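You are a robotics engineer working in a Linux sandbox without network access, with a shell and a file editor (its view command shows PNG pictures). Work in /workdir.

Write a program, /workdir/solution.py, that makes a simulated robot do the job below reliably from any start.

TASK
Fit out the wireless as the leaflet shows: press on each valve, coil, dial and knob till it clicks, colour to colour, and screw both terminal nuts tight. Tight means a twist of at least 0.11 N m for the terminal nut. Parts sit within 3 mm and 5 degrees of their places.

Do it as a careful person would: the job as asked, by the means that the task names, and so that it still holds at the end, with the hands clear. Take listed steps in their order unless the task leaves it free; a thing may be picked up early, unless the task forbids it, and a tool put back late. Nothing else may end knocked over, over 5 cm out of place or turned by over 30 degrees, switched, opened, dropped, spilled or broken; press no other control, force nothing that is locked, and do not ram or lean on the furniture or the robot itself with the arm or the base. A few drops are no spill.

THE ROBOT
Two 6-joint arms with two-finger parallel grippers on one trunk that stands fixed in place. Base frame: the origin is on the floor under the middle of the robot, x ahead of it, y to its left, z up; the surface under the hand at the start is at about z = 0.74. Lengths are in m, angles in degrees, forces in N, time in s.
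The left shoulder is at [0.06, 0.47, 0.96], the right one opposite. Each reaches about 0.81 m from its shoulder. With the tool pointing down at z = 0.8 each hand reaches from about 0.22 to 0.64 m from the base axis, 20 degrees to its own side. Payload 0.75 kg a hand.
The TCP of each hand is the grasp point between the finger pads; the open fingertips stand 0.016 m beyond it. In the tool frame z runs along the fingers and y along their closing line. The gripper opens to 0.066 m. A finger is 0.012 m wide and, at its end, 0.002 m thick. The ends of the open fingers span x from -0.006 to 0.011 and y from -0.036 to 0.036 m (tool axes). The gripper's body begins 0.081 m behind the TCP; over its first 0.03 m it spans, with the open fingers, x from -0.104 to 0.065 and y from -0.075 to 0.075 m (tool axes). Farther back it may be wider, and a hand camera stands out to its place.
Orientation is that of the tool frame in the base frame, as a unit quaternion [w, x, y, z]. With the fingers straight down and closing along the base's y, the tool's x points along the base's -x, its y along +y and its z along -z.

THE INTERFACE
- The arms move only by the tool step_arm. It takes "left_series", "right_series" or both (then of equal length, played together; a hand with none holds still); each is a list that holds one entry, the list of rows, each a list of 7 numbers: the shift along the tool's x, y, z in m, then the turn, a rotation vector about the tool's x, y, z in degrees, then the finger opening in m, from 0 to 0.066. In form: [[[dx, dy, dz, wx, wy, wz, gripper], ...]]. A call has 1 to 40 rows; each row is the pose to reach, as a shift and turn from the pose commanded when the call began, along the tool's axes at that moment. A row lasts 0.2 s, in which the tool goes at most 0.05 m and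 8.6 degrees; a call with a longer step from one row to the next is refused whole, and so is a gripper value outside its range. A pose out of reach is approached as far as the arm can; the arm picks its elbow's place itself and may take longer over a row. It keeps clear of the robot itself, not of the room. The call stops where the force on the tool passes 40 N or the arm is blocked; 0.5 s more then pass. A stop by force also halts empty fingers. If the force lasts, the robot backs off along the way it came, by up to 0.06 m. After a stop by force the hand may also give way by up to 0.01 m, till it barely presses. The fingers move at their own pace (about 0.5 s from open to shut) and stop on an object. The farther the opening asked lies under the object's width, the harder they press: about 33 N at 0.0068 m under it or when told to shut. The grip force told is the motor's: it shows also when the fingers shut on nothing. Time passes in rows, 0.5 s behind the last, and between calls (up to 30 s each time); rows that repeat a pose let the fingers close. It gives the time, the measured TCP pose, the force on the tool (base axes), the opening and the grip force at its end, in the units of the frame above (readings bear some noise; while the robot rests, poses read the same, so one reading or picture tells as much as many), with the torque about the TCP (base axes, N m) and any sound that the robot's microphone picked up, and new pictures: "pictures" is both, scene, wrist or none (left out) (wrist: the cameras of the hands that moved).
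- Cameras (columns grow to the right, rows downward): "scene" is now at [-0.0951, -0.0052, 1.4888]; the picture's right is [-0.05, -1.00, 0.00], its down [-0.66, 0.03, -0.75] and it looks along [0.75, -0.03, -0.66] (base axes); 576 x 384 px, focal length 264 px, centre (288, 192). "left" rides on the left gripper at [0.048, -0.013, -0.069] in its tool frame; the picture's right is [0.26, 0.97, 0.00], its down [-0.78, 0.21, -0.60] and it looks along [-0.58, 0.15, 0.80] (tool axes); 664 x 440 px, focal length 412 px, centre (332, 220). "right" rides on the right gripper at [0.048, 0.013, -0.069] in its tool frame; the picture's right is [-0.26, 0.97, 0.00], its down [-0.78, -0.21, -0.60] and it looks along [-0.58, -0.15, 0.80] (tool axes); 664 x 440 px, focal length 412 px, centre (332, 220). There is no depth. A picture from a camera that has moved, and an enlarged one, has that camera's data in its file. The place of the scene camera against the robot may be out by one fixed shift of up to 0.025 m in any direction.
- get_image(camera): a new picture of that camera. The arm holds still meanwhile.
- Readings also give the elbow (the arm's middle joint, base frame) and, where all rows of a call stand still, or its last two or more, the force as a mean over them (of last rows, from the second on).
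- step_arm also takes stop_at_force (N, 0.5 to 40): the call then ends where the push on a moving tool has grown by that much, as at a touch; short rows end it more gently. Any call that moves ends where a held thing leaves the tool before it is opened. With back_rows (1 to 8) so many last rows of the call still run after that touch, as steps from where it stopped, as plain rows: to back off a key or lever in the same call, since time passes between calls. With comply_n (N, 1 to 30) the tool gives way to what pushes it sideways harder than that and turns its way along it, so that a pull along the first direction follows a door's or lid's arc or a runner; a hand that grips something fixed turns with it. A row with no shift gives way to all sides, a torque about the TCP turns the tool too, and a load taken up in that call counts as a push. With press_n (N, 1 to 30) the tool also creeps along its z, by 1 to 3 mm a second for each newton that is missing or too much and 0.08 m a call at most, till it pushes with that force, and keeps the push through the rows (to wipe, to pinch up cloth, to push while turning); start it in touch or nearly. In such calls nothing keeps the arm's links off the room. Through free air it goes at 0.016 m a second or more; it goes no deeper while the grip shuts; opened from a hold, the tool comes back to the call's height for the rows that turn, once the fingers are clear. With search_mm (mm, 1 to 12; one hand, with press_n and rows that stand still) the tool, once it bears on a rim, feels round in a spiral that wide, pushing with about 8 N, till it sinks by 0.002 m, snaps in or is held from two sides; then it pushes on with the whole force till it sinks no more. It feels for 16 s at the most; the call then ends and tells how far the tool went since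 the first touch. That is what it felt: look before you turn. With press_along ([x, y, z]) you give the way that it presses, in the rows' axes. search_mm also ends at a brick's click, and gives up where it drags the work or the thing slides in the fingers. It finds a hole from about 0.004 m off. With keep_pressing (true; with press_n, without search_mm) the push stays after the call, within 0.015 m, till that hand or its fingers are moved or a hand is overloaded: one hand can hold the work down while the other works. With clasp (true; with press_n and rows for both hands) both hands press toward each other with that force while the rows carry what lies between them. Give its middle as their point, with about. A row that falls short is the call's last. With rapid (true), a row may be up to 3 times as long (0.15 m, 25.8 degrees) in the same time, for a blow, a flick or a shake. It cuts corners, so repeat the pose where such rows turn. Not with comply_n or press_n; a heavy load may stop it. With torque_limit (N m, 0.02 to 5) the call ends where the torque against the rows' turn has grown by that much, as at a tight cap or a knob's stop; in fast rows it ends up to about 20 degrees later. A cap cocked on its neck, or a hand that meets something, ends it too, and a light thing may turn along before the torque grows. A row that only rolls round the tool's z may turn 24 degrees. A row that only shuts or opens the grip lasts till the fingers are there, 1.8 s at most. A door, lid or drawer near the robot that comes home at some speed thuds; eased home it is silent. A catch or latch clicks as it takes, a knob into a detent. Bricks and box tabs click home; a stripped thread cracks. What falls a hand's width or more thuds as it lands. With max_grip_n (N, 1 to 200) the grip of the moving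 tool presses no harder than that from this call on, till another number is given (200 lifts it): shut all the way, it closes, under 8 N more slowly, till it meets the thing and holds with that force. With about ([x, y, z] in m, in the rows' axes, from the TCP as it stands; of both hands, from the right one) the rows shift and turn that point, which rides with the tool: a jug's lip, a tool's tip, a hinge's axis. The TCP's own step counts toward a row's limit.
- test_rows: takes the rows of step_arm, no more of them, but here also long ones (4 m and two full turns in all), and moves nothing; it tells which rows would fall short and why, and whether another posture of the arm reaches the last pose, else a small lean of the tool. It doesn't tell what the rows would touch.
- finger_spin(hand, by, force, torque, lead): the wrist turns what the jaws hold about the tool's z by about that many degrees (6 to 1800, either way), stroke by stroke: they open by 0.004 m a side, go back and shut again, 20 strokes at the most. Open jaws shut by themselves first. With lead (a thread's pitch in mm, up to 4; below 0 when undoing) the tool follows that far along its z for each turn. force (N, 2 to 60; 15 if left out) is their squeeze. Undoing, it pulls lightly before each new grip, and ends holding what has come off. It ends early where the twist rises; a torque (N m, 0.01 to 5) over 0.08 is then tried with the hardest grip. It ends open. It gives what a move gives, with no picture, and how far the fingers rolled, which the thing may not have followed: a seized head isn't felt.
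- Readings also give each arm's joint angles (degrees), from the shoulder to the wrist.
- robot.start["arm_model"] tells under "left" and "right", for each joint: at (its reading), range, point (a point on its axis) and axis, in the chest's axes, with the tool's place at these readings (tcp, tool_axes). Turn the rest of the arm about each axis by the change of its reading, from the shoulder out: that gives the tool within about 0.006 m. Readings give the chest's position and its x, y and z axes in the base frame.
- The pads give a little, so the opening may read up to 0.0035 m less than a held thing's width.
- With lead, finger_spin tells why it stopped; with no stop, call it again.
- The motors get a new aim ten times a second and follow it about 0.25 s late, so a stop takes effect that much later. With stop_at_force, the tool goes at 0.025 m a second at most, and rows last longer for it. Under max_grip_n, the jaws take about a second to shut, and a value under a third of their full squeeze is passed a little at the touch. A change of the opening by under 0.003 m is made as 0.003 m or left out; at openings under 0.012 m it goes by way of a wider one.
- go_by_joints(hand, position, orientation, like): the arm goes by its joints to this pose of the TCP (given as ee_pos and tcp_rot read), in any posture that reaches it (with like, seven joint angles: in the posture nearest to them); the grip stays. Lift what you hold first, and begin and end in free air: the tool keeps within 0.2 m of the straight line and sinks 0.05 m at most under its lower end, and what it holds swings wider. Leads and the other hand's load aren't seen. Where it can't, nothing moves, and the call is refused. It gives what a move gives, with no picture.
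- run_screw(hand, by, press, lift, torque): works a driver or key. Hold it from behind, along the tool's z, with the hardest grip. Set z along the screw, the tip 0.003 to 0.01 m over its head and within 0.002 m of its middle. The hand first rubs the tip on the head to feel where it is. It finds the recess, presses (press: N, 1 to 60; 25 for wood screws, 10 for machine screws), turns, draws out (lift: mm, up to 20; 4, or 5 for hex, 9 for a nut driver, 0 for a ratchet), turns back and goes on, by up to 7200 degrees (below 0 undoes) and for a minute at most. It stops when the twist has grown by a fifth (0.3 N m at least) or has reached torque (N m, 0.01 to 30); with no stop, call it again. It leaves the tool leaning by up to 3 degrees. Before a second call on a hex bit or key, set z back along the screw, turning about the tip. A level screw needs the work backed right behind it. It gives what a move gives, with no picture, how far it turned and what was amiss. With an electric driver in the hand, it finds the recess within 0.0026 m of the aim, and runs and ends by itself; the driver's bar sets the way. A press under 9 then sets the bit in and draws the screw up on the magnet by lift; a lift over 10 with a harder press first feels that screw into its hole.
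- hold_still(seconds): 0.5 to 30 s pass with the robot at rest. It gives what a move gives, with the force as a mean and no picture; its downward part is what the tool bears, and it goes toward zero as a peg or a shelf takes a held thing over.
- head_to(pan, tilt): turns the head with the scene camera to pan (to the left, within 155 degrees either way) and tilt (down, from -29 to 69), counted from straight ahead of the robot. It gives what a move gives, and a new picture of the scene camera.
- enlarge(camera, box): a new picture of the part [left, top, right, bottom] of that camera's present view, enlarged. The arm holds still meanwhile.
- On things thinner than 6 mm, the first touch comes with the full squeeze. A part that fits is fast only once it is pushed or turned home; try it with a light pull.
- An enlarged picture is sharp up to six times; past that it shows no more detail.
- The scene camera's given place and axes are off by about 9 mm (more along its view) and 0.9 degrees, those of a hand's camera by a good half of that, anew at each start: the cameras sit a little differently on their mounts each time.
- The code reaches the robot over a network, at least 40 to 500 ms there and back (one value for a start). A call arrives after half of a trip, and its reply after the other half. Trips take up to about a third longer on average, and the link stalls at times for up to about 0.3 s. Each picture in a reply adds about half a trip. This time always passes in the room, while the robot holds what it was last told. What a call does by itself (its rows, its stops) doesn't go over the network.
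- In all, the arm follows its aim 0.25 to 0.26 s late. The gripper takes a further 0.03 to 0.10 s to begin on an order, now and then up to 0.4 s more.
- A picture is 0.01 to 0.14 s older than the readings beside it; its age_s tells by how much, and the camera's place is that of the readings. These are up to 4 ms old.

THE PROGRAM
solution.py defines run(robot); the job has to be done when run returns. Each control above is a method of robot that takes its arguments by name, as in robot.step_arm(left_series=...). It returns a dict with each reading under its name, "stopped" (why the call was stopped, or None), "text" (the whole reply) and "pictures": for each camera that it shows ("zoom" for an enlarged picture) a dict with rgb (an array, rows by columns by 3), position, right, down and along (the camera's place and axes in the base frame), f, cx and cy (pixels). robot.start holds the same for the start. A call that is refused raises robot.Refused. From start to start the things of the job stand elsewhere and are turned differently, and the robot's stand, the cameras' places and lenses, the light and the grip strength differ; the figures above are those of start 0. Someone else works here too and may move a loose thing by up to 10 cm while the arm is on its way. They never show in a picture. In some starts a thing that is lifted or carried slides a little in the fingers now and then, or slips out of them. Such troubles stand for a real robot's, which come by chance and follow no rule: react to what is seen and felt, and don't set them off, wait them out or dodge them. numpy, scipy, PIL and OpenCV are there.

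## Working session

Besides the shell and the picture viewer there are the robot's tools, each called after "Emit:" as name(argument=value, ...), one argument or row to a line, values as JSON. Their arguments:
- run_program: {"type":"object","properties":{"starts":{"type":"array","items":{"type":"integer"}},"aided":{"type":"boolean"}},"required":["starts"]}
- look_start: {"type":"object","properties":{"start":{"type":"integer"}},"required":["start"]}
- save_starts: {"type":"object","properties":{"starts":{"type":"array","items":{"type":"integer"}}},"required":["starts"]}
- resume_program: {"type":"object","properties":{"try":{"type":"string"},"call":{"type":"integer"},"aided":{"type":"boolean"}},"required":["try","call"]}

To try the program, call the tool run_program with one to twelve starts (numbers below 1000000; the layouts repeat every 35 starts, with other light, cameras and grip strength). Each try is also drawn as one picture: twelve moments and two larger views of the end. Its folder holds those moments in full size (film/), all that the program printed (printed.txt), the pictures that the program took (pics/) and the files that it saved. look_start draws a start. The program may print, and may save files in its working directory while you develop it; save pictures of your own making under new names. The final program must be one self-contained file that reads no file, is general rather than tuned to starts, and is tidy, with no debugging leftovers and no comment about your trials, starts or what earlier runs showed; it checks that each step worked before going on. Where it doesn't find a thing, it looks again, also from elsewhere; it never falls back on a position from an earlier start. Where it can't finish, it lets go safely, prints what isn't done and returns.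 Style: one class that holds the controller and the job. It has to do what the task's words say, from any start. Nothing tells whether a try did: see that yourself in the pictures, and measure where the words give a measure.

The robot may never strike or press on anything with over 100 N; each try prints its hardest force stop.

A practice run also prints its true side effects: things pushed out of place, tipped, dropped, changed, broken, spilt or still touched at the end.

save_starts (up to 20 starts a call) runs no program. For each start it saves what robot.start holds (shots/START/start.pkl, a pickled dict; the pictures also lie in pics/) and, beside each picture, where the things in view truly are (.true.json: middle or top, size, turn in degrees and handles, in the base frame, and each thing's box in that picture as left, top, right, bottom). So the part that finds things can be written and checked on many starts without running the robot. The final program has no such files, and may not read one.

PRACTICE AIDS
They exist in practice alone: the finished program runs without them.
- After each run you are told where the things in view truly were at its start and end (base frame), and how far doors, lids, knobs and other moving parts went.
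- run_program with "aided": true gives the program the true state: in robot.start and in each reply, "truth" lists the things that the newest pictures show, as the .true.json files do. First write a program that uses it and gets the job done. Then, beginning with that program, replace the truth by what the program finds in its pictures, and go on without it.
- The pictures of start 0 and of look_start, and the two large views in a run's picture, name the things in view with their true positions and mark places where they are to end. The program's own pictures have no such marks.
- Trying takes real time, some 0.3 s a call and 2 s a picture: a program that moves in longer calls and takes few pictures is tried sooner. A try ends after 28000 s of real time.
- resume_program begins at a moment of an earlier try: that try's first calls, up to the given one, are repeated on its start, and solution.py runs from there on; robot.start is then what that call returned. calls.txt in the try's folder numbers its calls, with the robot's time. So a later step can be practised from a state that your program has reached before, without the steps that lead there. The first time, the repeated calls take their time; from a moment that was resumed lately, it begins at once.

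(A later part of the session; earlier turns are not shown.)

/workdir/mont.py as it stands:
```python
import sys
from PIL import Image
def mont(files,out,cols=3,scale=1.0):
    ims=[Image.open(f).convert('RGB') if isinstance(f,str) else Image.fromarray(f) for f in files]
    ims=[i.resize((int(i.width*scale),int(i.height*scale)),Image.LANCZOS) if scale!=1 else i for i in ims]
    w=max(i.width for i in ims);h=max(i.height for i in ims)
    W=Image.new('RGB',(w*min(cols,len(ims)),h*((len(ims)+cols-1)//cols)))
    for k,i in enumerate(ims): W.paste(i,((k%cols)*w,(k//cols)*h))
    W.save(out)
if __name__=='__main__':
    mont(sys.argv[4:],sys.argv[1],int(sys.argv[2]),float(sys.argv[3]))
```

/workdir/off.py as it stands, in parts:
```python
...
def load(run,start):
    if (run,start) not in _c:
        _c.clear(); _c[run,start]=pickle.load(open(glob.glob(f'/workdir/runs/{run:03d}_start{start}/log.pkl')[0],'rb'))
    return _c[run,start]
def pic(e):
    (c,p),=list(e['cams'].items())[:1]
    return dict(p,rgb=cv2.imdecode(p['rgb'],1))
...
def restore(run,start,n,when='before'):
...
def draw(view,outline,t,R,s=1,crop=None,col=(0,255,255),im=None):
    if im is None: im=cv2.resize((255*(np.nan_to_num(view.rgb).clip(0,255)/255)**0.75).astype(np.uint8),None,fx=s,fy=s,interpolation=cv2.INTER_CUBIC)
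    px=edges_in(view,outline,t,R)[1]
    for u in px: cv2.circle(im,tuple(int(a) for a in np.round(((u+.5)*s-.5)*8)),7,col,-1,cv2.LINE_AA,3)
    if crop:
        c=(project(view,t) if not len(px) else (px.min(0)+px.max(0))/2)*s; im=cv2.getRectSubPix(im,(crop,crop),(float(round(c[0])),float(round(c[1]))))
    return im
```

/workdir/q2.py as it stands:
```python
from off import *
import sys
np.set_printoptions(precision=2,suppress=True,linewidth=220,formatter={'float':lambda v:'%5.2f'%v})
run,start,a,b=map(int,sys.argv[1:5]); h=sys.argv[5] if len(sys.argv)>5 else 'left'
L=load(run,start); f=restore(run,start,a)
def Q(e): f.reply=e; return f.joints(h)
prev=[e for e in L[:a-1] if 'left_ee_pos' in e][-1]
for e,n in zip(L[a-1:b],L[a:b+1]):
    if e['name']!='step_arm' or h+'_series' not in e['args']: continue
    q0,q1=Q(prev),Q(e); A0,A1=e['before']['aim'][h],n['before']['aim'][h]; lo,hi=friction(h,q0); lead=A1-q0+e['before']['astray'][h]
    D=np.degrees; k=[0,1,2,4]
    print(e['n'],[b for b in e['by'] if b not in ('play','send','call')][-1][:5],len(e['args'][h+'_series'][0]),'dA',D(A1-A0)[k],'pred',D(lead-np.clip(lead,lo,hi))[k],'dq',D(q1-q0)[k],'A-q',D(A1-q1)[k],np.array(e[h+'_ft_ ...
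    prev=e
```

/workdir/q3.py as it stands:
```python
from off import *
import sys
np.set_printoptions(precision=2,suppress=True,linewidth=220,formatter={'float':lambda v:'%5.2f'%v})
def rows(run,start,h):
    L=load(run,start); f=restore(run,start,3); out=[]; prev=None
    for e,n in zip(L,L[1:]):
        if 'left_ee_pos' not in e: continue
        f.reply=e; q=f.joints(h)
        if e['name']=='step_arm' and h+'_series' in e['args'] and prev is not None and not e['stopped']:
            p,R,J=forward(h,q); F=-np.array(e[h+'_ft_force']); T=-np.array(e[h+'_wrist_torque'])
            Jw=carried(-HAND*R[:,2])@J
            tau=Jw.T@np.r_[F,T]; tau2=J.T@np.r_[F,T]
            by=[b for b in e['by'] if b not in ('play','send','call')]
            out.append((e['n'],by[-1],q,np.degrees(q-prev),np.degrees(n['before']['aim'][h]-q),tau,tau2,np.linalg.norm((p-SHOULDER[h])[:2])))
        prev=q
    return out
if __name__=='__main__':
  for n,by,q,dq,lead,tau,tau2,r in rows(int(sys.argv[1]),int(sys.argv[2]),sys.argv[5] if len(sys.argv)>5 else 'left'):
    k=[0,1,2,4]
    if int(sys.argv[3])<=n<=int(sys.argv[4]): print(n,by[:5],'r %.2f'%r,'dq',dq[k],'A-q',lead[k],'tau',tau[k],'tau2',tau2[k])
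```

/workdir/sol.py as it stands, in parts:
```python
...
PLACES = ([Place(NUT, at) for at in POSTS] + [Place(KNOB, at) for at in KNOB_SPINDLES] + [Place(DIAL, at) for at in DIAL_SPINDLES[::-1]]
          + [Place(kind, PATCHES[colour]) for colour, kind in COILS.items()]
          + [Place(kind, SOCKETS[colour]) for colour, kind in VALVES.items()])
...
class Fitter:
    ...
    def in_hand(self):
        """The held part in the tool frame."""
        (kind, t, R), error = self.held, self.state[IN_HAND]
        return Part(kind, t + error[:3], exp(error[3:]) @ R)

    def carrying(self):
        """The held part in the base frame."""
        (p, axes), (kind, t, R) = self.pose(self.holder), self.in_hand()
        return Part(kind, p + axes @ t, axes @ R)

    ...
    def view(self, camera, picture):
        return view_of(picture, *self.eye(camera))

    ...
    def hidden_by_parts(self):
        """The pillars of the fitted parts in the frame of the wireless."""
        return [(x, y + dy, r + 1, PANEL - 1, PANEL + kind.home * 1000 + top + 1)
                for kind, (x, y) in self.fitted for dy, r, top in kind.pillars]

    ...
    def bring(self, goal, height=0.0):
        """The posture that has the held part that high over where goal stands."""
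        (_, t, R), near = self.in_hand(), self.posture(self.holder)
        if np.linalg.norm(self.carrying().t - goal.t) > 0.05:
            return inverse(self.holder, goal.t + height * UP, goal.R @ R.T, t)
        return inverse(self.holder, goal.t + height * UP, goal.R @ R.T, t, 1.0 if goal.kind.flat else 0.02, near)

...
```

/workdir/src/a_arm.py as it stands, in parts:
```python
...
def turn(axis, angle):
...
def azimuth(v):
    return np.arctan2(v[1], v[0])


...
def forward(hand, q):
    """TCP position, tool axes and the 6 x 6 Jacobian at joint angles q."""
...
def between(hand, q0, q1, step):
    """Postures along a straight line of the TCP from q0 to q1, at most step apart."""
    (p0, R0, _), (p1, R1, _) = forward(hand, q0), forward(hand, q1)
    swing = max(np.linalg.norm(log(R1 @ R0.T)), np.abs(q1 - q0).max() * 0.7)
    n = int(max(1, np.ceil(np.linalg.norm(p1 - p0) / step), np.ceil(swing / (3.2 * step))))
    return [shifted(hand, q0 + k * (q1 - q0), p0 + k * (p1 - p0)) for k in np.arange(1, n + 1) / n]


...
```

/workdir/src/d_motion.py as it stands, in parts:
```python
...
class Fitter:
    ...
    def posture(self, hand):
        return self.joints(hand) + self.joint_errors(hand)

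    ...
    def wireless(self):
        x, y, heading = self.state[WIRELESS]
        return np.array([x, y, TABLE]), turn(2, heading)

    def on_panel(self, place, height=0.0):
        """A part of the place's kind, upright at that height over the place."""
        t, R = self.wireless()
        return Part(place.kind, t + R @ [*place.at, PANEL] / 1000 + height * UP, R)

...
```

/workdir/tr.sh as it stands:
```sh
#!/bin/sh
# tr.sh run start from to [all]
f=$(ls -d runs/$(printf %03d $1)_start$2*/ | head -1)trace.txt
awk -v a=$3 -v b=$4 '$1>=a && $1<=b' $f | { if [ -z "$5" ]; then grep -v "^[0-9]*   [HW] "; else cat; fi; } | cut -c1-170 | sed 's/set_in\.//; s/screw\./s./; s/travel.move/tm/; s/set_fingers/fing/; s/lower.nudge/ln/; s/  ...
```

```bash
cd /workdir && python3 q2.py 26 2 41 50 | cut -c1-190;  python3 q2.py 26 2 156 168 | cut -c1-190; python3 q3.py 26 2 156 168; python3 q2.py 26 2 346 356| cut -c1-190; python3 q3.py 26 2 346 356; ./tr.sh 26 2 57 85 all | cut -c1-100;  ./tr.sh 26 2 516 529 all | grep "  *[HW] "; ./tr.sh 26 2 157 170 all | grep "  *[HW] "
```

```text
41 move 14 dA [-22.83 29.30 -79.81 51.99] pred [-22.57 28.12 -78.82 51.94] dq [-22.78 28.12 -78.87 52.51] A-q [-0.10  0.23 -0.50 -0.21] [-10  15   0]
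45 move 4 dA [-0.20  1.16  1.20 -1.85] pred [-0.07  0.98  0.25 -1.44] dq [-0.13  1.11  0.32 -1.89] A-q [-0.16  0.28  0.37 -0.17] [ 2 -1  3]
46 nudge 3 dA [-0.23  0.49 -0.02 -0.48] pred [-0.12  0.26  0.00 -0.45] dq [-0.13  0.53  0.18 -0.52] A-q [-0.26  0.24  0.18 -0.13] [-2  3  4]
49 nudge 3 dA [-0.04  0.93 -1.83  0.90] pred [-0.04  0.82 -1.06  0.45] dq [-0.07  0.83 -0.88  0.40] A-q [-0.23  0.33 -0.76  0.37] [-11  15   2]
50 nudge 3 dA [ 0.09  0.48 -0.21 -0.26] pred [ 0.00  0.47 -0.39  0.00] dq [ 0.04  0.48 -0.48  0.24] A-q [-0.18  0.33 -0.50 -0.13] [-9 13  4]
156 move 4 dA [-0.12 -5.54  1.50  4.17] pred [ 0.00 -4.41  0.66  3.83] dq [-0.03 -4.28  0.81  3.81] A-q [-0.01 -0.99  0.46  0.13] [  6   0 -11]
158 move 20 dA [-43.86 24.02 -76.59 53.93] pred [-43.72 22.85 -75.67 53.91] dq [-43.83 22.96 -75.20 54.11] A-q [-0.04  0.07 -0.92 -0.05] [-10  15   2]
159 move 2 dA [-1.24  6.64 -10.22  4.24] pred [-1.14  6.27 -10.69  4.04] dq [-1.29  6.95 -10.92  4.58] A-q [ 0.00 -0.23 -0.23 -0.39] [-11  16   2]
163 move 7 dA [-0.34 -0.49  3.56 -3.55] pred [ 0.00  0.00  2.60 -3.52] dq [-0.29 -0.99  3.32 -3.59] A-q [-0.05  0.26  0.01 -0.35] [-1  2  4]
164 nudge 3 dA [ 0.04  1.41 -3.04  1.63] pred [ 0.00  1.33 -2.36  1.20] dq [ 0.01  1.30 -2.42  1.28] A-q [-0.02  0.37 -0.61 -0.00] [-10  18   3]
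167 nudge 3 dA [-0.24  1.38 -2.23  0.84] pred [-0.10  1.41 -2.16  0.75] dq [-0.12  1.51 -2.20  0.90] A-q [-0.14  0.24 -0.65 -0.07] [-11  18   3]
168 nudge 3 dA [ 0.03  0.53 -0.40 -0.13] pred [ 0.00  0.42 -0.37  0.00] dq [ 0.06  0.31 -0.27  0.12] A-q [-0.17  0.45 -0.77 -0.31] [-15  24   4]
156 move r 0.42 dq [-0.03 -4.28  0.81  3.81] A-q [-0.01 -0.99  0.46  0.13] tau [-0.15 -2.33  1.23  0.26] tau2 [-0.27 -3.04  0.52 -0.44]
158 move r 0.69 dq [-43.83 22.96 -75.20 54.11] A-q [-0.04  0.07 -0.92 -0.05] tau [ 0.16  1.95 -1.27  0.16] tau2 [ 0.31 -0.27 -3.49 -2.06]
159 move r 0.71 dq [-1.29  6.95 -10.92  4.58] A-q [ 0.00 -0.23 -0.23 -0.39] tau [ 0.59  1.39 -1.49 -0.24] tau2 [ 0.88 -1.12 -4.00 -2.77]
163 move r 0.71 dq [-0.30 -1.09  3.49 -3.44] A-q [-0.05  0.26  0.01 -0.35] tau [-0.23  1.96  0.58 -0.22] tau2 [-0.26  2.15  0.76 -0.03]
164 nudge r 0.71 dq [ 0.01  1.30 -2.42  1.28] A-q [-0.02  0.37 -0.61 -0.00] tau [-0.22  2.13 -1.03  0.24] tau2 [-0.17 -0.36 -3.52 -2.25]
167 nudge r 0.71 dq [-0.12  1.51 -2.20  0.90] A-q [-0.14  0.24 -0.65 -0.07] tau [ 0.13  2.29 -0.92  0.23] tau2 [ 0.26 -0.27 -3.48 -2.33]
168 nudge r 0.71 dq [ 0.06  0.31 -0.27  0.12] A-q [-0.17  0.45 -0.77 -0.31] tau [ 0.36  3.11 -1.14  0.22] tau2 [ 0.55 -0.14 -4.39 -3.04]
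346 move 11 dA [-16.99 17.25 -52.10 35.74] pred [-16.85 15.89 -51.19 35.73] dq [-16.79 15.48 -50.63 35.49] A-q [-0.04  0.68 -1.11  0.48] [-12  12   1]
350 move 4 dA [-0.30  1.58  0.87 -2.12] pred [-0.05  1.44  0.00 -1.72] dq [-0.16  1.84 -0.59 -1.40] A-q [-0.18  0.42  0.35 -0.24] [2 0 4]
351 nudge 3 dA [ 0.05  0.68 -1.58  0.90] pred [-0.01  0.54 -0.75  0.46] dq [-0.01  0.67 -0.67  0.56] A-q [-0.12  0.43 -0.57  0.10] [-14  13   2]
354 nudge 2 dA [-0.15  0.32 -0.28 -0.05] pred [-0.04  0.27 -0.31  0.00] dq [-0.03  0.34 -0.35  0.03] A-q [-0.25  0.41 -0.50  0.02] [-12  12   2]
355 nudge 3 dA [-0.11  0.64 -0.34 -0.31] pred [-0.03  0.61 -0.32  0.00] dq [-0.17  0.55 -0.30 -0.09] A-q [-0.19  0.50 -0.53 -0.19] [-10  12   3]
356 nudge 3 dA [ 0.44  0.41  0.02 -0.40] pred [ 0.18  0.47 -0.00 -0.26] dq [ 0.17  0.27 -0.22 -0.11] A-q [ 0.07  0.64 -0.29 -0.49] [-9  8  6]
346 move r 0.66 dq [-16.79 15.48 -50.63 35.49] A-q [-0.04  0.68 -1.11  0.48] tau [ 0.13  1.60 -1.44  0.19] tau2 [ 0.25 -0.92 -3.96 -2.34]
350 move r 0.66 dq [-0.16  1.69 -0.26 -1.57] A-q [-0.18  0.42  0.35 -0.24] tau [-0.80  1.63  0.99 -0.24] tau2 [-0.99  2.38  1.73  0.53]
351 nudge r 0.66 dq [-0.01  0.67 -0.67  0.56] A-q [-0.12  0.43 -0.57  0.10] tau [-0.04  1.72 -1.57  0.26] tau2 [ 0.05 -1.06 -4.35 -2.53]
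354 nudge r 0.66 dq [-0.03  0.34 -0.35  0.03] A-q [-0.25  0.41 -0.50  0.02] tau [-0.13  1.96 -1.29  0.14] tau2 [-0.07 -0.49 -3.74 -2.32]
355 nudge r 0.66 dq [-0.17  0.55 -0.30 -0.09] A-q [-0.19  0.50 -0.53 -0.19] tau [-0.78  1.80 -1.30 -0.23] tau2 [-0.89 -0.30 -3.39 -2.32]
356 nudge r 0.67 dq [ 0.17  0.27 -0.22 -0.11] A-q [ 0.07  0.64 -0.29 -0.49] tau [ 0.50  3.46 -0.06 -0.41] tau2 [ 0.66  2.36 -1.16 -1.52]
57 r s.tm 13 F [-12. -12.9 -0.4] Tz 0.04 w 0.0439 
58 W right 0.80/166 [-0.4 -0.5 -0.2] [-0.2 0. -0.1]
59 r s.move 6 F [1.3 0.4 3.9] Tz -0.02 w 0.0439 
60 r s.grip_nut.fing 3 F [-0.2 -0.5 3.3] Tz 0.0 w 0.04 
61 r s.grip_nut.roll 6 F [4.9 4.4 2.3] Tz 0.04 w 0.04 
62 W right NONE
63 r s.grip_nut.nudge 2 F [-13.2 -13.2 0.3] Tz 0.01 w 0.04 
64 W right NONE
65 r s.grip_nut.nudge 2 F [-12.2 -13.5 0.2] Tz 0.04 w 0.04 
66 W right NONE
67 r s.grip_nut.fing 3 F [-11.7 -11.7 1.6] Tz 0.04 w 0.0242 
68 r s.run_down.roll 12 F [-10.9 -10.5 0.2] Tz -0.02 w 0.0242 
69 r s.run_down.fing 3 F [-6.2 -7. 0.3] Tz 0.0 w 0.04 
70 r s.run_down.roll 12 F [-10. -11.7 1. ] Tz 0.0 w 0.04 
71 r s.run_down.fing 3 F [-0.2 -0.4 4.4] Tz 0.02 w 0.0242 
72 r s.run_down.roll 12 F [-5. -5.9 1.8] Tz 0.01 w 0.0242 
73 r s.run_down.fing 3 F [-1.1 -1.2 1.5] Tz 0.0 w 0.04 
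74 r s.run_down.roll 12 F [1.4 0.9 1.7] Tz -0.04 w 0.04 
75 r s.run_down.fing 3 F [-6.8 -7.6 0.5] Tz 0.02 w 0.0237 
76 r s.run_down.roll 12 F [-4.1 -4. 0.5] Tz 0.03 w 0.0228 
77 r s.run_down.fing 3 F [-6.8 -8. -1. ] Tz -0.02 w 0.0398 
78 r s.run_down.roll 12 F [0.4 -0.6 -0.3] Tz 0.05 w 0.0398 
79 r s.run_down.fing 3 F [-0.9 -2.4 0.7] Tz -0.02 w 0.0228 
80 r s.grip_nut.fing 3 F [5.1 5.4 -0.2] Tz -0.02 w 0.0398 
81 r s.grip_nut.roll 6 F [-4.5 -4.7 -0.2] Tz 0.01 w 0.0398 
82 W right 0.81/32 [-0.6 0.5 0.2] [0. 0.2 0.1]
83 r s.grip_nut.nudge 3 F [-10.9 -12.5 -1.5] Tz 0.02 w 0.0398 
84 W right 0.83/44 [-0.1 -0.5 -0.2] [-0.2 0.1 -0.2]
85 r s.grip_nut.fing 3 F [-7.6 -9.5 -0.1] Tz 0.02 w 0.0244 
518 H left 0.64/90 [-0.3 0.1 0.2] [0. 0.1 -0. ]
518 W left 0.82/84 [-0.4 0.1 -0.3] [0.1 0.1 -0.1]
519 H right 0.57/57 [-3.2 -1.2 1.1] [-1.5 5.8 0.5]
519 W right 0.71/103 [0.9 -0.1 -0.5] [0.2 -0.1 -0. ]
522 H left 0.65/89 [0.3 -0.5 0.5] [-1.1 -4.8 -0.1]
522 W left 0.79/89 [-2.2 1.2 0.5] [-0.2 0.2 0. ]
523 H right 0.69/47 [3.3 0.5 1.1] [0.4 -1.2 -0.1]
523 W right 0.72/91 [-2.4 -0.5 -0.6] [0. 0.3 0. ]
528 H left 0.63/90 [0.2 -0.3 -0. ] [-0.3 -2.4 0. ]
528 W left 0.75/100 [-0.3 0.1 0.3] [-0.2 -0.1 -0.1]
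529 H right 0.72/48 [1.4 0.8 0.4] [0.6 -0.7 0. ]
529 W right 0.73/89 [-0.5 -0.6 -0.5] [-0.1 0.1 -0.2]
157 H left 0.75/80 [0.9 -0.4 -0.1] [-0.7 -0.8 -0. ]
161 H left 0.72/80 [-0.1 0.2 0. ] [-0.1 -0.1 -0. ]
161 W left 0.74/110 [-0.5 -1.8 0.7] [-0.1 -0. -0.1]
162 H right 0.53/80 [17.7 -25.2 -12.4] [-6.9 1.8 -2.9]
162 W right NONE
165 H left 0.73/80 [-0.2 0.5 0.1] [-0.3 -1.8 -0.1]
165 W left 0.74/104 [-0. -1. -1.1] [-0.5 -0.1 0.2]
166 H right NONE
166 W right NONE
169 H left 0.74/80 [-0.2 -0.2 -0.1] [-2.3 0.5 -0. ]
169 W left 0.70/75 [-0.1 -0.5 -0.1] [-0. -0.1 -0. ]
170 H right 0.58/20 [0.6 -0.3 0.2] [1.3 2.6 -0.2]
170 W right NONE
```

```bash
cd /workdir && cat > q6.py <<'E'
from off import *
np.set_printoptions(precision=2,suppress=True)
for n,k,hh in ((45,0,0.012),(163,1,0.012),(350,2,0.012)):
    f=restore(26,2,n); f.reply=[e for e in load(26,2)[:n-1] if 'left_ee_pos' in e][-1]; pl=PLACES[k]; g=f.on_panel(pl,pl.kind.meets)._replace(R=turn(2,azimuth(f.carrying().R[:,0])))
    q=f.bring(g,hh); p,R,_=forward('left',q); print(n,'ik',(p+R@f.in_hand().t-g.t)*1000,'dq',np.degrees(q-f.posture('left')),'now',(f.carrying().t-g.t)*1000)
    for q1 in between('left',f.posture('left'),q,0.004)[-1:]: print('  last',np.degrees(q1-q))
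    print('  rows',np.array(load(26,2)[n-1]['args']['left_series'][0])[:,:3].round(4).tolist())
f=restore(26,2,162); e=load(26,2)[161]; v=f.view('right',pic(e)); k,t,R=f.carrying()
im=draw(v,k.outline,t,R); im=draw(v,partial(wireless_outline,pillars=f.hidden_by_parts()),*f.wireless(),im=im,col=(255,0,255))
f=restore(26,2,519); e=load(26,2)[518]; v=f.view('right',pic(e)); k,t,R=f.carrying()
im2=draw(v,k.outline,t,R); im2=draw(v,partial(wireless_outline,pillars=f.hidden_by_parts()),*f.wireless(),im=im2,col=(255,0,255))
cv2.imwrite('v/a.png',np.hstack([im,im2])[...,::-1])
E
python3 q6.py
```

```text
45 ik [-0. -0. 12.] dq [-0.12  0.47  0.7  -0.11 -2.01 -0.63] now [ 0.5   2.62 18.25]
  last [0. 0. 0. 0. 0. 0.]
  rows [[-0.0032, -0.0013, -0.0055], [-0.0077, -0.0022, -0.0091], [0.0103, -0.0012, 0.0101], [0.0124, -0.0009, 0.0129]]
163 ik [ 0.  0. 12.] dq [-0.13 -1.66  3.01  0.22 -3.6   2.06] now [0.37 0.84 4.4 ]
  last [0. 0. 0. 0. 0. 0.]
  rows [[-0.0086, -0.0011, -0.0085], [-0.0105, -0.0023, -0.0105], [-0.0124, -0.0028, -0.0126], [-0.0144, -0.003, -0.0146], [-0.0163, -0.0032, -0.0167], [0.0074, -0.002, 0.0011], [0.0099, -0.0018, 0.0035]]
350 ik [-0. -0. 12.] dq [-0.12  1.41 -0.33 -0.12 -1.58 -0.84] now [-1.09  3.67 22.42]
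  last [0. 0. 0. 0. 0. 0.]
  rows [[0.0016, -0.0022, 0.0043], [0.0015, -0.0029, 0.0066], [0.0106, -0.0025, 0.0116], [0.0132, -0.0023, 0.0144]]
```

View /workdir/v/a.png

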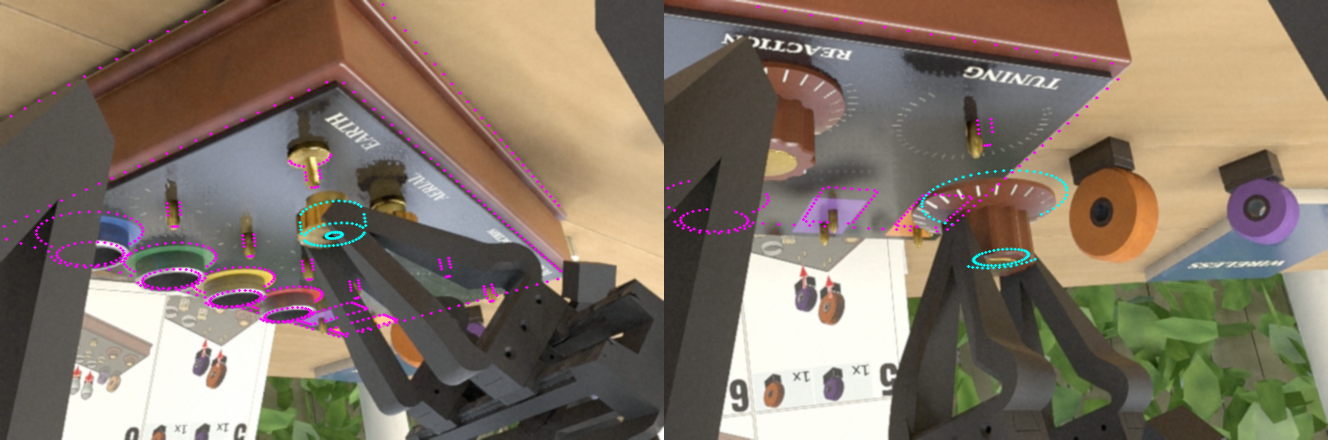

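```bash
cd /workdir; ls; wc -l src/*.py; cat build.sh; cat solution.py
```

```text
D.pkl
M.pkl
M10.pkl
S.pkl
S10.pkl
V.pkl
__pycache__
ba.py
ba2.py
build.sh
c1.py
core.py
dev.py
dev2.py
dv.py
f1.py
f2.py
f3.py
f4.py
geo.py
k1.py
k2.py
k3.py
k4.py
k5.py
k6.py
k7.py
kin.py
lay.py
lg.py
mont.py
o1.txt
o2.txt
off.py
p1.py
p2.py
pics
q1.py
q2.py
q3.py
q4.py
q5.py
q6.py
r1.py
r2.py
rr.sh
runs
shapes.py
shots
sight.py
sol.py
solution.py
src
start0
t1.py
t2.py
t3.py
t4.py
t5.py
t6.py
t7.py
t8.py
t9.py
tr.sh
v
vis.py
xp.py
  172 src/a_arm.py
  148 src/b_vis.py
  210 src/c_shapes.py
  210 src/d_motion.py
  175 src/e_sight.py
   67 src/f_find.py
   76 src/g_plan.py
  224 src/h_job.py
    3 src/z_run.py
 1285 total
#!/bin/sh
cd /workdir && cat src/[a-z]_*.py > sol.py
import sys; sys.path.insert(0,'/workdir')
from dev2 import *
def run(robot):
    x=Dev(robot)
    try:
        x.prepare(); x.say('missing',[k.name for k in x.missing()])
        for place in PLACES:
            x.fit(place); x.say('fitted',place.kind.name)
            if place.kind is NUT: x.screw(place); x.say('tight',place in x.tight)
    except RuntimeError as e: x.say('ERROR',e)
    x.save()
```

```bash
cd /workdir; cat src/a_arm.py src/b_vis.py
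```

```text
"""Fits out the valve wireless in the leaflet's order: nuts, knobs, dials, coils, valves.

Everything is found by fitting outlines to the edges in the pictures. A Kalman filter keeps track of the
arms' joint errors, the hand cameras, the wireless and the part in the hand. Lengths are in metres and
angles in radians, but outlines, pillars and places on the wireless are drawn in millimetres.
"""
from collections import namedtuple
from functools import partial

import cv2
import numpy as np
from scipy.optimize import linear_sum_assignment
from scipy.spatial.distance import cdist
from scipy.spatial.transform import Rotation

# ---------------------------------------------------------------- the arms

TABLE = 0.74
UP = np.array([0.0, 0.0, 1.0])
SIDE = {"left": 1, "right": -1}
OTHER = {"left": "right", "right": "left"}
SHOULDER = {hand: np.array([0.06, 0.47 * side, 0.96]) for hand, side in SIDE.items()}
UPPER_ARM, FOREARM, HAND = np.array([0.05955, 0.0, 0.3]), 0.3, 0.19974
STRAIGHTEST = np.radians(21)
STIFFNESS = np.degrees([2.5, 3.1, 2.8, 0.7, 1.15, np.inf])
LEVEL_MOVES = np.array([[1, 0, 0], [0, 1, 0], [0, 0, 1], [0, 0, 0], [0, -1, -1], [0, 0, 0.0]])
ROLL = np.eye(6)[5]
WIDEST = 0.066


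def turn(axis, angle):
    c, s = np.cos(angle), np.sin(angle)
    i, j = (axis + 1) % 3, (axis + 2) % 3
    R = np.eye(3)
    R[i, i] = R[j, j] = c
    R[j, i], R[i, j] = s, -s
    return R


def exp(v):
    return cv2.Rodrigues(np.array(v, float))[0]


def log(R):
    return Rotation.from_matrix(R).as_rotvec()


def azimuth(v):
    return np.arctan2(v[1], v[0])


def half_turns_off(angle):
    """The angle less the nearest whole number of half turns."""
    return (angle + np.pi / 2) % np.pi - np.pi / 2


def tool_axes(heading, lean):
    """A tool frame that points down, leaning by lean towards heading, with the camera below."""
    return turn(2, heading) @ turn(1, np.pi - lean)


def forward(hand, q):
    """TCP position, tool axes and the 6 x 6 Jacobian at joint angles q."""
    p, R, axes, points = SHOULDER[hand], np.eye(3), [], []
    links = (None, UPPER_ARM, FOREARM * UP, None, None, HAND * UP)
    for axis, angle, link in zip((2, 1, 1, 2, 1, 2), q, links):
        R = R @ turn(axis, angle)
        axes.append(R[:, axis])
        points.append(p)
        if link is not None:
            p = p + R @ link
    return p, R, np.r_[np.cross(axes, p - np.array(points)).T, np.transpose(axes)]


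def carried(lever):
    """Maps a shift and turn at one point to the shift and turn that they bring about at lever from it."""
    M = np.eye(6)
    M[:3, 3:] = np.cross(np.eye(3), lever).T
    return M


def stretch(hand, p, R):
    """How far the wrist is from the shoulder at a tool pose."""
    return np.linalg.norm(p - HAND * R[:, 2] - SHOULDER[hand])


def joint_step(A, miss, q, damping):
    """The least-squares step of the joints that leaves the elbow bent."""
    N, pull = A.T @ A + damping * np.eye(A.shape[1]), A.T @ miss
    if q[2] + np.linalg.solve(N, pull)[2] < STRAIGHTEST:
        N[2, 2] += 1e3
        pull[2] += 1e3 * (STRAIGHTEST - q[2])
    step = np.linalg.solve(N, pull)
    return step / max(1.0, np.abs(step).max() / 0.2)


def seed(hand, p, R):
    """Closed-form joint angles for a tool pose, with the elbow up and the forearm rolled as little as may be."""
    w = p - HAND * R[:, 2] - SHOULDER[hand]
    a, b, crook = np.linalg.norm(UPPER_ARM), FOREARM, np.arctan2(UPPER_ARM[0], UPPER_ARM[2])
    bend = np.arccos(np.clip((w @ w - a * a - b * b) / (2 * a * b), -1, 0.98))
    raised = np.arctan2(np.hypot(w[0], w[1]), w[2]) - np.arctan2(b * np.sin(bend), a + b * np.cos(bend))
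    M = (turn(2, azimuth(w)) @ turn(1, raised + bend)).T @ R
    side = 1.0 if M[0, 2] >= 0 else -1.0
    roll = azimuth(side * M[:, 2]) * min(1.0, np.hypot(M[0, 2], M[1, 2]) / 0.1)
    pitch = side * np.arccos(np.clip(M[2, 2], -1, 1))
    M = (turn(2, roll) @ turn(1, pitch)).T @ M
    return np.array([azimuth(w), raised - crook, bend + crook, roll, pitch, azimuth(M[:, 0])])


def inverse(hand, p, R, tip=np.zeros(3), firm=1.0, near=None):
    """Joint angles that put the point tip of the tool at p and turn the tool to R.

    firm weighs the heading about the vertical, which a round part leaves nearly free.
    """
    q = seed(hand, p - R @ tip, R) if near is None else near.copy()
    forearm_roll, up = q[3], R.T @ UP
    for _ in range(30):
        at, axes, J = forward(hand, q)
        J = carried(axes @ tip) @ J
        level = np.cross(axes @ up, UP)
        spin = log(R @ (exp(level) @ axes).T)[2]
        weights = np.array([1, 1, 1, 0.1, 0.1, 0.03 * firm, 0.001])
        A = np.r_[J, [np.eye(6)[3]]] * weights[:, None]
        miss = np.r_[p - at - axes @ tip, level[:2], spin, forearm_roll - q[3]] * weights
        step = joint_step(A, miss, q, 1e-7)
        q += step
        if np.abs(step).max() < 1e-5:
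            break
    return q


def shifted(hand, q, p):
    """The posture q with its TCP brought to p by waist, shoulder and elbow, while the tool keeps its lean."""
    for _ in range(12):
        at, _, J = forward(hand, q)
        if np.linalg.norm(p - at) < 2e-5:
            break
        q = q + LEVEL_MOVES @ joint_step(J[:3] @ LEVEL_MOVES, p - at, q, 1e-4)
    return q


def between(hand, q0, q1, step):
    """Postures along a straight line of the TCP from q0 to q1, at most step apart."""
    (p0, R0, _), (p1, R1, _) = forward(hand, q0), forward(hand, q1)
    swing = max(np.linalg.norm(log(R1 @ R0.T)), np.abs(q1 - q0).max() * 0.7)
    n = int(max(1, np.ceil(np.linalg.norm(p1 - p0) / step), np.ceil(swing / (3.2 * step))))
    return [shifted(hand, q0 + k * (q1 - q0), p0 + k * (p1 - p0)) for k in np.arange(1, n + 1) / n]


def friction(hand, q):
    """By how much each joint's aim has to lead it before it moves, backward and forward."""
    reach = np.linalg.norm((forward(hand, q)[0] - SHOULDER[hand])[:2])
    return np.radians([[-0.2, -1.94 * reach, -0.48, -0.15, -0.24, -0.12], [0.2, reach, 0.42, 0.15, 0.24, 0.12]])


def lattice(xs, ys, zs):
    return np.array(np.meshgrid(xs, ys, zs)).reshape(3, -1).T


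def hand_points(hand, opening):
    """Points on the skin of the hand, in the tool frame."""
    finger = [lattice(np.linspace(-1.5 - 0.37 * d, 8.3 + 0.2 * d, 3), [0.1 * d, min(2 + 0.44 * d, 36)], [16 - d])
              for d in (0, 8, 17, 27, 38, 50, 64, 80)]
    finger = np.vstack(finger) + [0, opening * 500, 0]
    rail = lattice([-35, -13, 9, 30], np.linspace(-76, 76, 9), [-81, -112])
    camera = lattice([45, 65], -SIDE[hand] * np.array([5, 24]), [-70, -92])
    bracket = lattice([-104, -70], [-25, 0, 25], [-81, -125])
    wrist = lattice([-36, 0, 36], [-36, 0, 36], [-140, -170, -200, -235])
    return np.vstack([finger, finger * [1, -1, 1], rail, camera, bracket, wrist]) / 1000


# ---------------------------------------------------------------- fitting outlines to pictures

View = namedtuple("View", "rgb t R f c fields")
Fit = namedtuple("Fit", "t R shift weight agree count")
MOUNT = {hand: (np.array([0.0478, -0.0129 * side, -0.0693]),
                np.array([[0.2558 * side, -0.7758, -0.5767], [0.9667, 0.2055 * side, 0.1524 * side], [0.0, -0.5965, 0.8026]]))
         for hand, side in SIDE.items()}
LIGHT, DARK, ANY = (0.33, 0.33, 0.33), (-0.33, -0.33, -0.33), (0, 0, 0)


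def view_of(picture, t=None, R=None):
    if t is None:
        t, R = np.array(picture["position"]), np.transpose([picture["right"], picture["down"], picture["along"]])
    U, _, V = np.linalg.svd(R)
    rgb = cv2.GaussianBlur(np.asarray(picture["rgb"], np.float32), (0, 0), 0.8)
    return View(rgb, t, U @ V, picture["f"], np.array([picture["cx"], picture["cy"]]) - 0.5, {})


def project(view, points):
    seen = (points - view.t) @ view.R
    return view.c + view.f * seen[..., :2] / np.maximum(seen[..., 2:], 1e-3)


def inside(view, pixels, margin=0):
    return ((pixels > 3 - margin) & (pixels < np.array(view.rgb.shape[1::-1]) - 4 + margin)).all(-1)


def sample(view, pixels):
    x, y = np.float32(pixels).reshape(-1, pixels.shape[-2], 2).transpose(2, 0, 1)
    return cv2.remap(view.rgb, x, y, cv2.INTER_LINEAR, borderMode=cv2.BORDER_REPLICATE).reshape(*pixels.shape[:-1], 3)


def blinded(view, hulls):
    """The view without what lies behind each of these clouds of points."""
    rgb = view.rgb.copy()
    for points in hulls:
        points = points[(points - view.t) @ view.R[:, 2] > 0.01]
        if len(points) > 2:
            cv2.fillConvexPoly(rgb, cv2.convexHull(np.int32(project(view, points))), (np.nan,) * 3)
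    return view._replace(rgb=rgb, fields={})


def spread(mm, degrees):
    """The covariance of a shift and a turn."""
    return np.diag(np.r_[np.ones(3) * mm / 1000, np.ones(3) * np.radians(degrees)] ** 2)


def edges_in(view, outline, t, R, margin=0):
    """Points, pixels, inward normals and colours of the outline of a thing at t, R, as far as the view shows it."""
    table = outline((view.t - t) @ R * 1000)
    points = t + table[:, :3] @ R.T / 1000
    pixels = project(view, points)
    along, inward = (project(view, points + table[:, k:k + 3] @ R.T * 1e-4) - pixels for k in (3, 6))
    normals = along[:, ::-1] * [-1, 1] / (np.linalg.norm(along, axis=1)[:, None] + 1e-12)
    normals *= np.sign((normals * inward).sum(1))[:, None]
    seen = inside(view, pixels, margin)
    if not margin:
        seen[seen] = np.isfinite(view.rgb[pixels[seen, 1].astype(int), pixels[seen, 0].astype(int), 0])
    return points[seen], pixels[seen], normals[seen], table[seen, 9:]


def leverage(view, points, pixels, normals, t):
    """How far each edge point goes along its normal as the thing shifts, and as it turns about t."""
    push = np.transpose([((project(view, points + e * 1e-5) - pixels) * normals).sum(1) for e in np.eye(3)]) * 1e5
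    return np.c_[push, np.cross(points - t, push)]


def slope_field(view, colour, cell):
    """The ways in which a colour rises across the picture, at every cell-th pixel and within a blank border."""
    if (colour, cell) not in view.fields:
        level = cv2.GaussianBlur(view.rgb @ np.float32(colour if any(colour) else LIGHT), (0, 0), cell * 0.7)
        slopes = np.nan_to_num(np.stack(np.gradient(level[::cell, ::cell], axis=(1, 0)), 2))
        slopes /= np.linalg.norm(slopes, axis=2)[..., None] + 5
        view.fields[colour, cell] = np.pad(slopes, [(100, 100), (100, 100), (0, 0)])
    return view.fields[colour, cell]


def vote(view, outline, t, R, doubt, reach, trials=np.zeros((1, 6))):
    """Slide the outline over the picture by up to reach pixels; gives the votes for the best shift and turn, and that."""
    cell = int(max(2, np.ceil(reach / 24)))
    r, best = int(np.ceil(reach / cell)), (0.0, np.zeros(6))
    for x in trials:
        points, pixels, normals, colours = edges_in(view, outline, t + x[:3], exp(x[3:]) @ R, r * cell)
        votes = np.zeros((2 * r + 1, 2 * r + 1), np.float32)
        corners = np.round(pixels / cell).astype(int) + 100 - r
        for (u, v), normal, colour in zip(corners, np.float32(normals), map(tuple, colours)):
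            match = slope_field(view, colour, cell)[v:v + 2 * r + 1, u:u + 2 * r + 1] @ normal
            match = np.maximum(match, 0 if any(colour) else -match)
            votes += match * match * match
        if votes.max() > best[0]:
            slide = np.array(np.unravel_index(votes.argmax(), votes.shape)[::-1]) - r
            J = leverage(view, points, pixels, normals, t + x[:3]) / cell
            best = votes.max(), x + np.linalg.solve(J.T @ J + np.linalg.inv(doubt), J.T @ (normals @ slide))
    return best


def colour_steps(view, pixels, normals, colours, span):
    """Offsets and weights of the steps in colour within span pixels to either side of each edge point."""
    k = np.arange(-span - 2, span + 3)
    profile = sample(view, pixels[:, None] + k[:, None] * normals[:, None])
    change = np.nan_to_num(profile[:, 2:] - profile[:, :-2]) / 2
    slope = np.where(colours.any(1)[:, None], (change * colours[:, None]).sum(2), np.linalg.norm(change, axis=2) / 2)
    a, b, c = slope[:, :-2], slope[:, 1:-1], slope[:, 2:]
    peak = (b > a) & (b >= c) & (b > 1.5)
    offsets = k[2:-2] + np.where(peak, 0.5 * (a - c) / np.minimum(a - 2 * b + c, -1e-6), 0)
    return offsets, peak * b**2 / (b**2 + 25) * (b / np.maximum(b.max(1, keepdims=True), 1e-3)) ** 2


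def align(sights, t0, R0, doubt, start=np.zeros(6), spans=(12, 8, 5, 4, 4)):
    """Fit a thing's pose to its edges in (view, outline) pairs; doubt is the covariance of its shift and turn."""
    x, firm = start, np.linalg.inv(doubt)
    for span in spans:
        t, R, found = t0 + x[:3], exp(x[3:]) @ R0, []
        for view, outline in sights:
            points, pixels, normals, colours = edges_in(view, outline, t, R)
            if len(points):
                found.append((leverage(view, points, pixels, normals, t), *colour_steps(view, pixels, normals, colours, span)))
        if not found:
            return Fit(t0, R0, np.zeros(6), np.zeros((6, 6)), 0.0, 0)
        J, offsets, weights = map(np.concatenate, zip(*found))
        step = np.zeros(6)
        for width in np.geomspace(span / 2, max(span / 6, 0.9), 8):
            share = weights * np.exp(-0.5 * ((offsets - (J @ step)[:, None]) / width) ** 2)
            total = share.sum(1)
            w = total / (total + 0.15)
            weight = J.T @ (J * w[:, None]) / width**2
            pull = J.T @ (w * (share * offsets).sum(1) / (total + 1e-9)) / width**2
            step = np.linalg.solve(weight + firm, pull - firm @ x)
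        x = x + step
    return Fit(t0 + x[:3], exp(x[3:]) @ R0, x, weight, w.mean(), len(w))


def locate(view, outline, t, R, doubt):
    """Fit a thing's pose from as far off as its doubt allows."""
    points, pixels, normals, _ = edges_in(view, outline, t, R, 30)
    if len(points) < 15:
        return Fit(t, R, np.zeros(6), np.zeros((6, 6)), 0.0, 0)
    J = leverage(view, points, pixels, normals, t)
    blur = np.sqrt(((J @ doubt) * J).sum(1).mean())
    fits = [align([(view, outline)], t, R, doubt)]
    if blur > 3:
        roll = np.r_[np.cross(view.R[:, 2], t - points.mean(0)), view.R[:, 2]]
        wide = min(4.0, 2 * np.degrees(np.sqrt(roll[3:] @ doubt[3:, 3:] @ roll[3:])) // 1.5)
        trials = np.outer(np.radians(1.5) * np.arange(-wide, wide + 1), roll)
        fits.append(align([(view, outline)], t, R, doubt, vote(view, outline, t, R, doubt, min(96, 4 * blur), trials)[1]))
    return max(fits, key=lambda fit: fit.agree * np.sqrt(fit.count))
```

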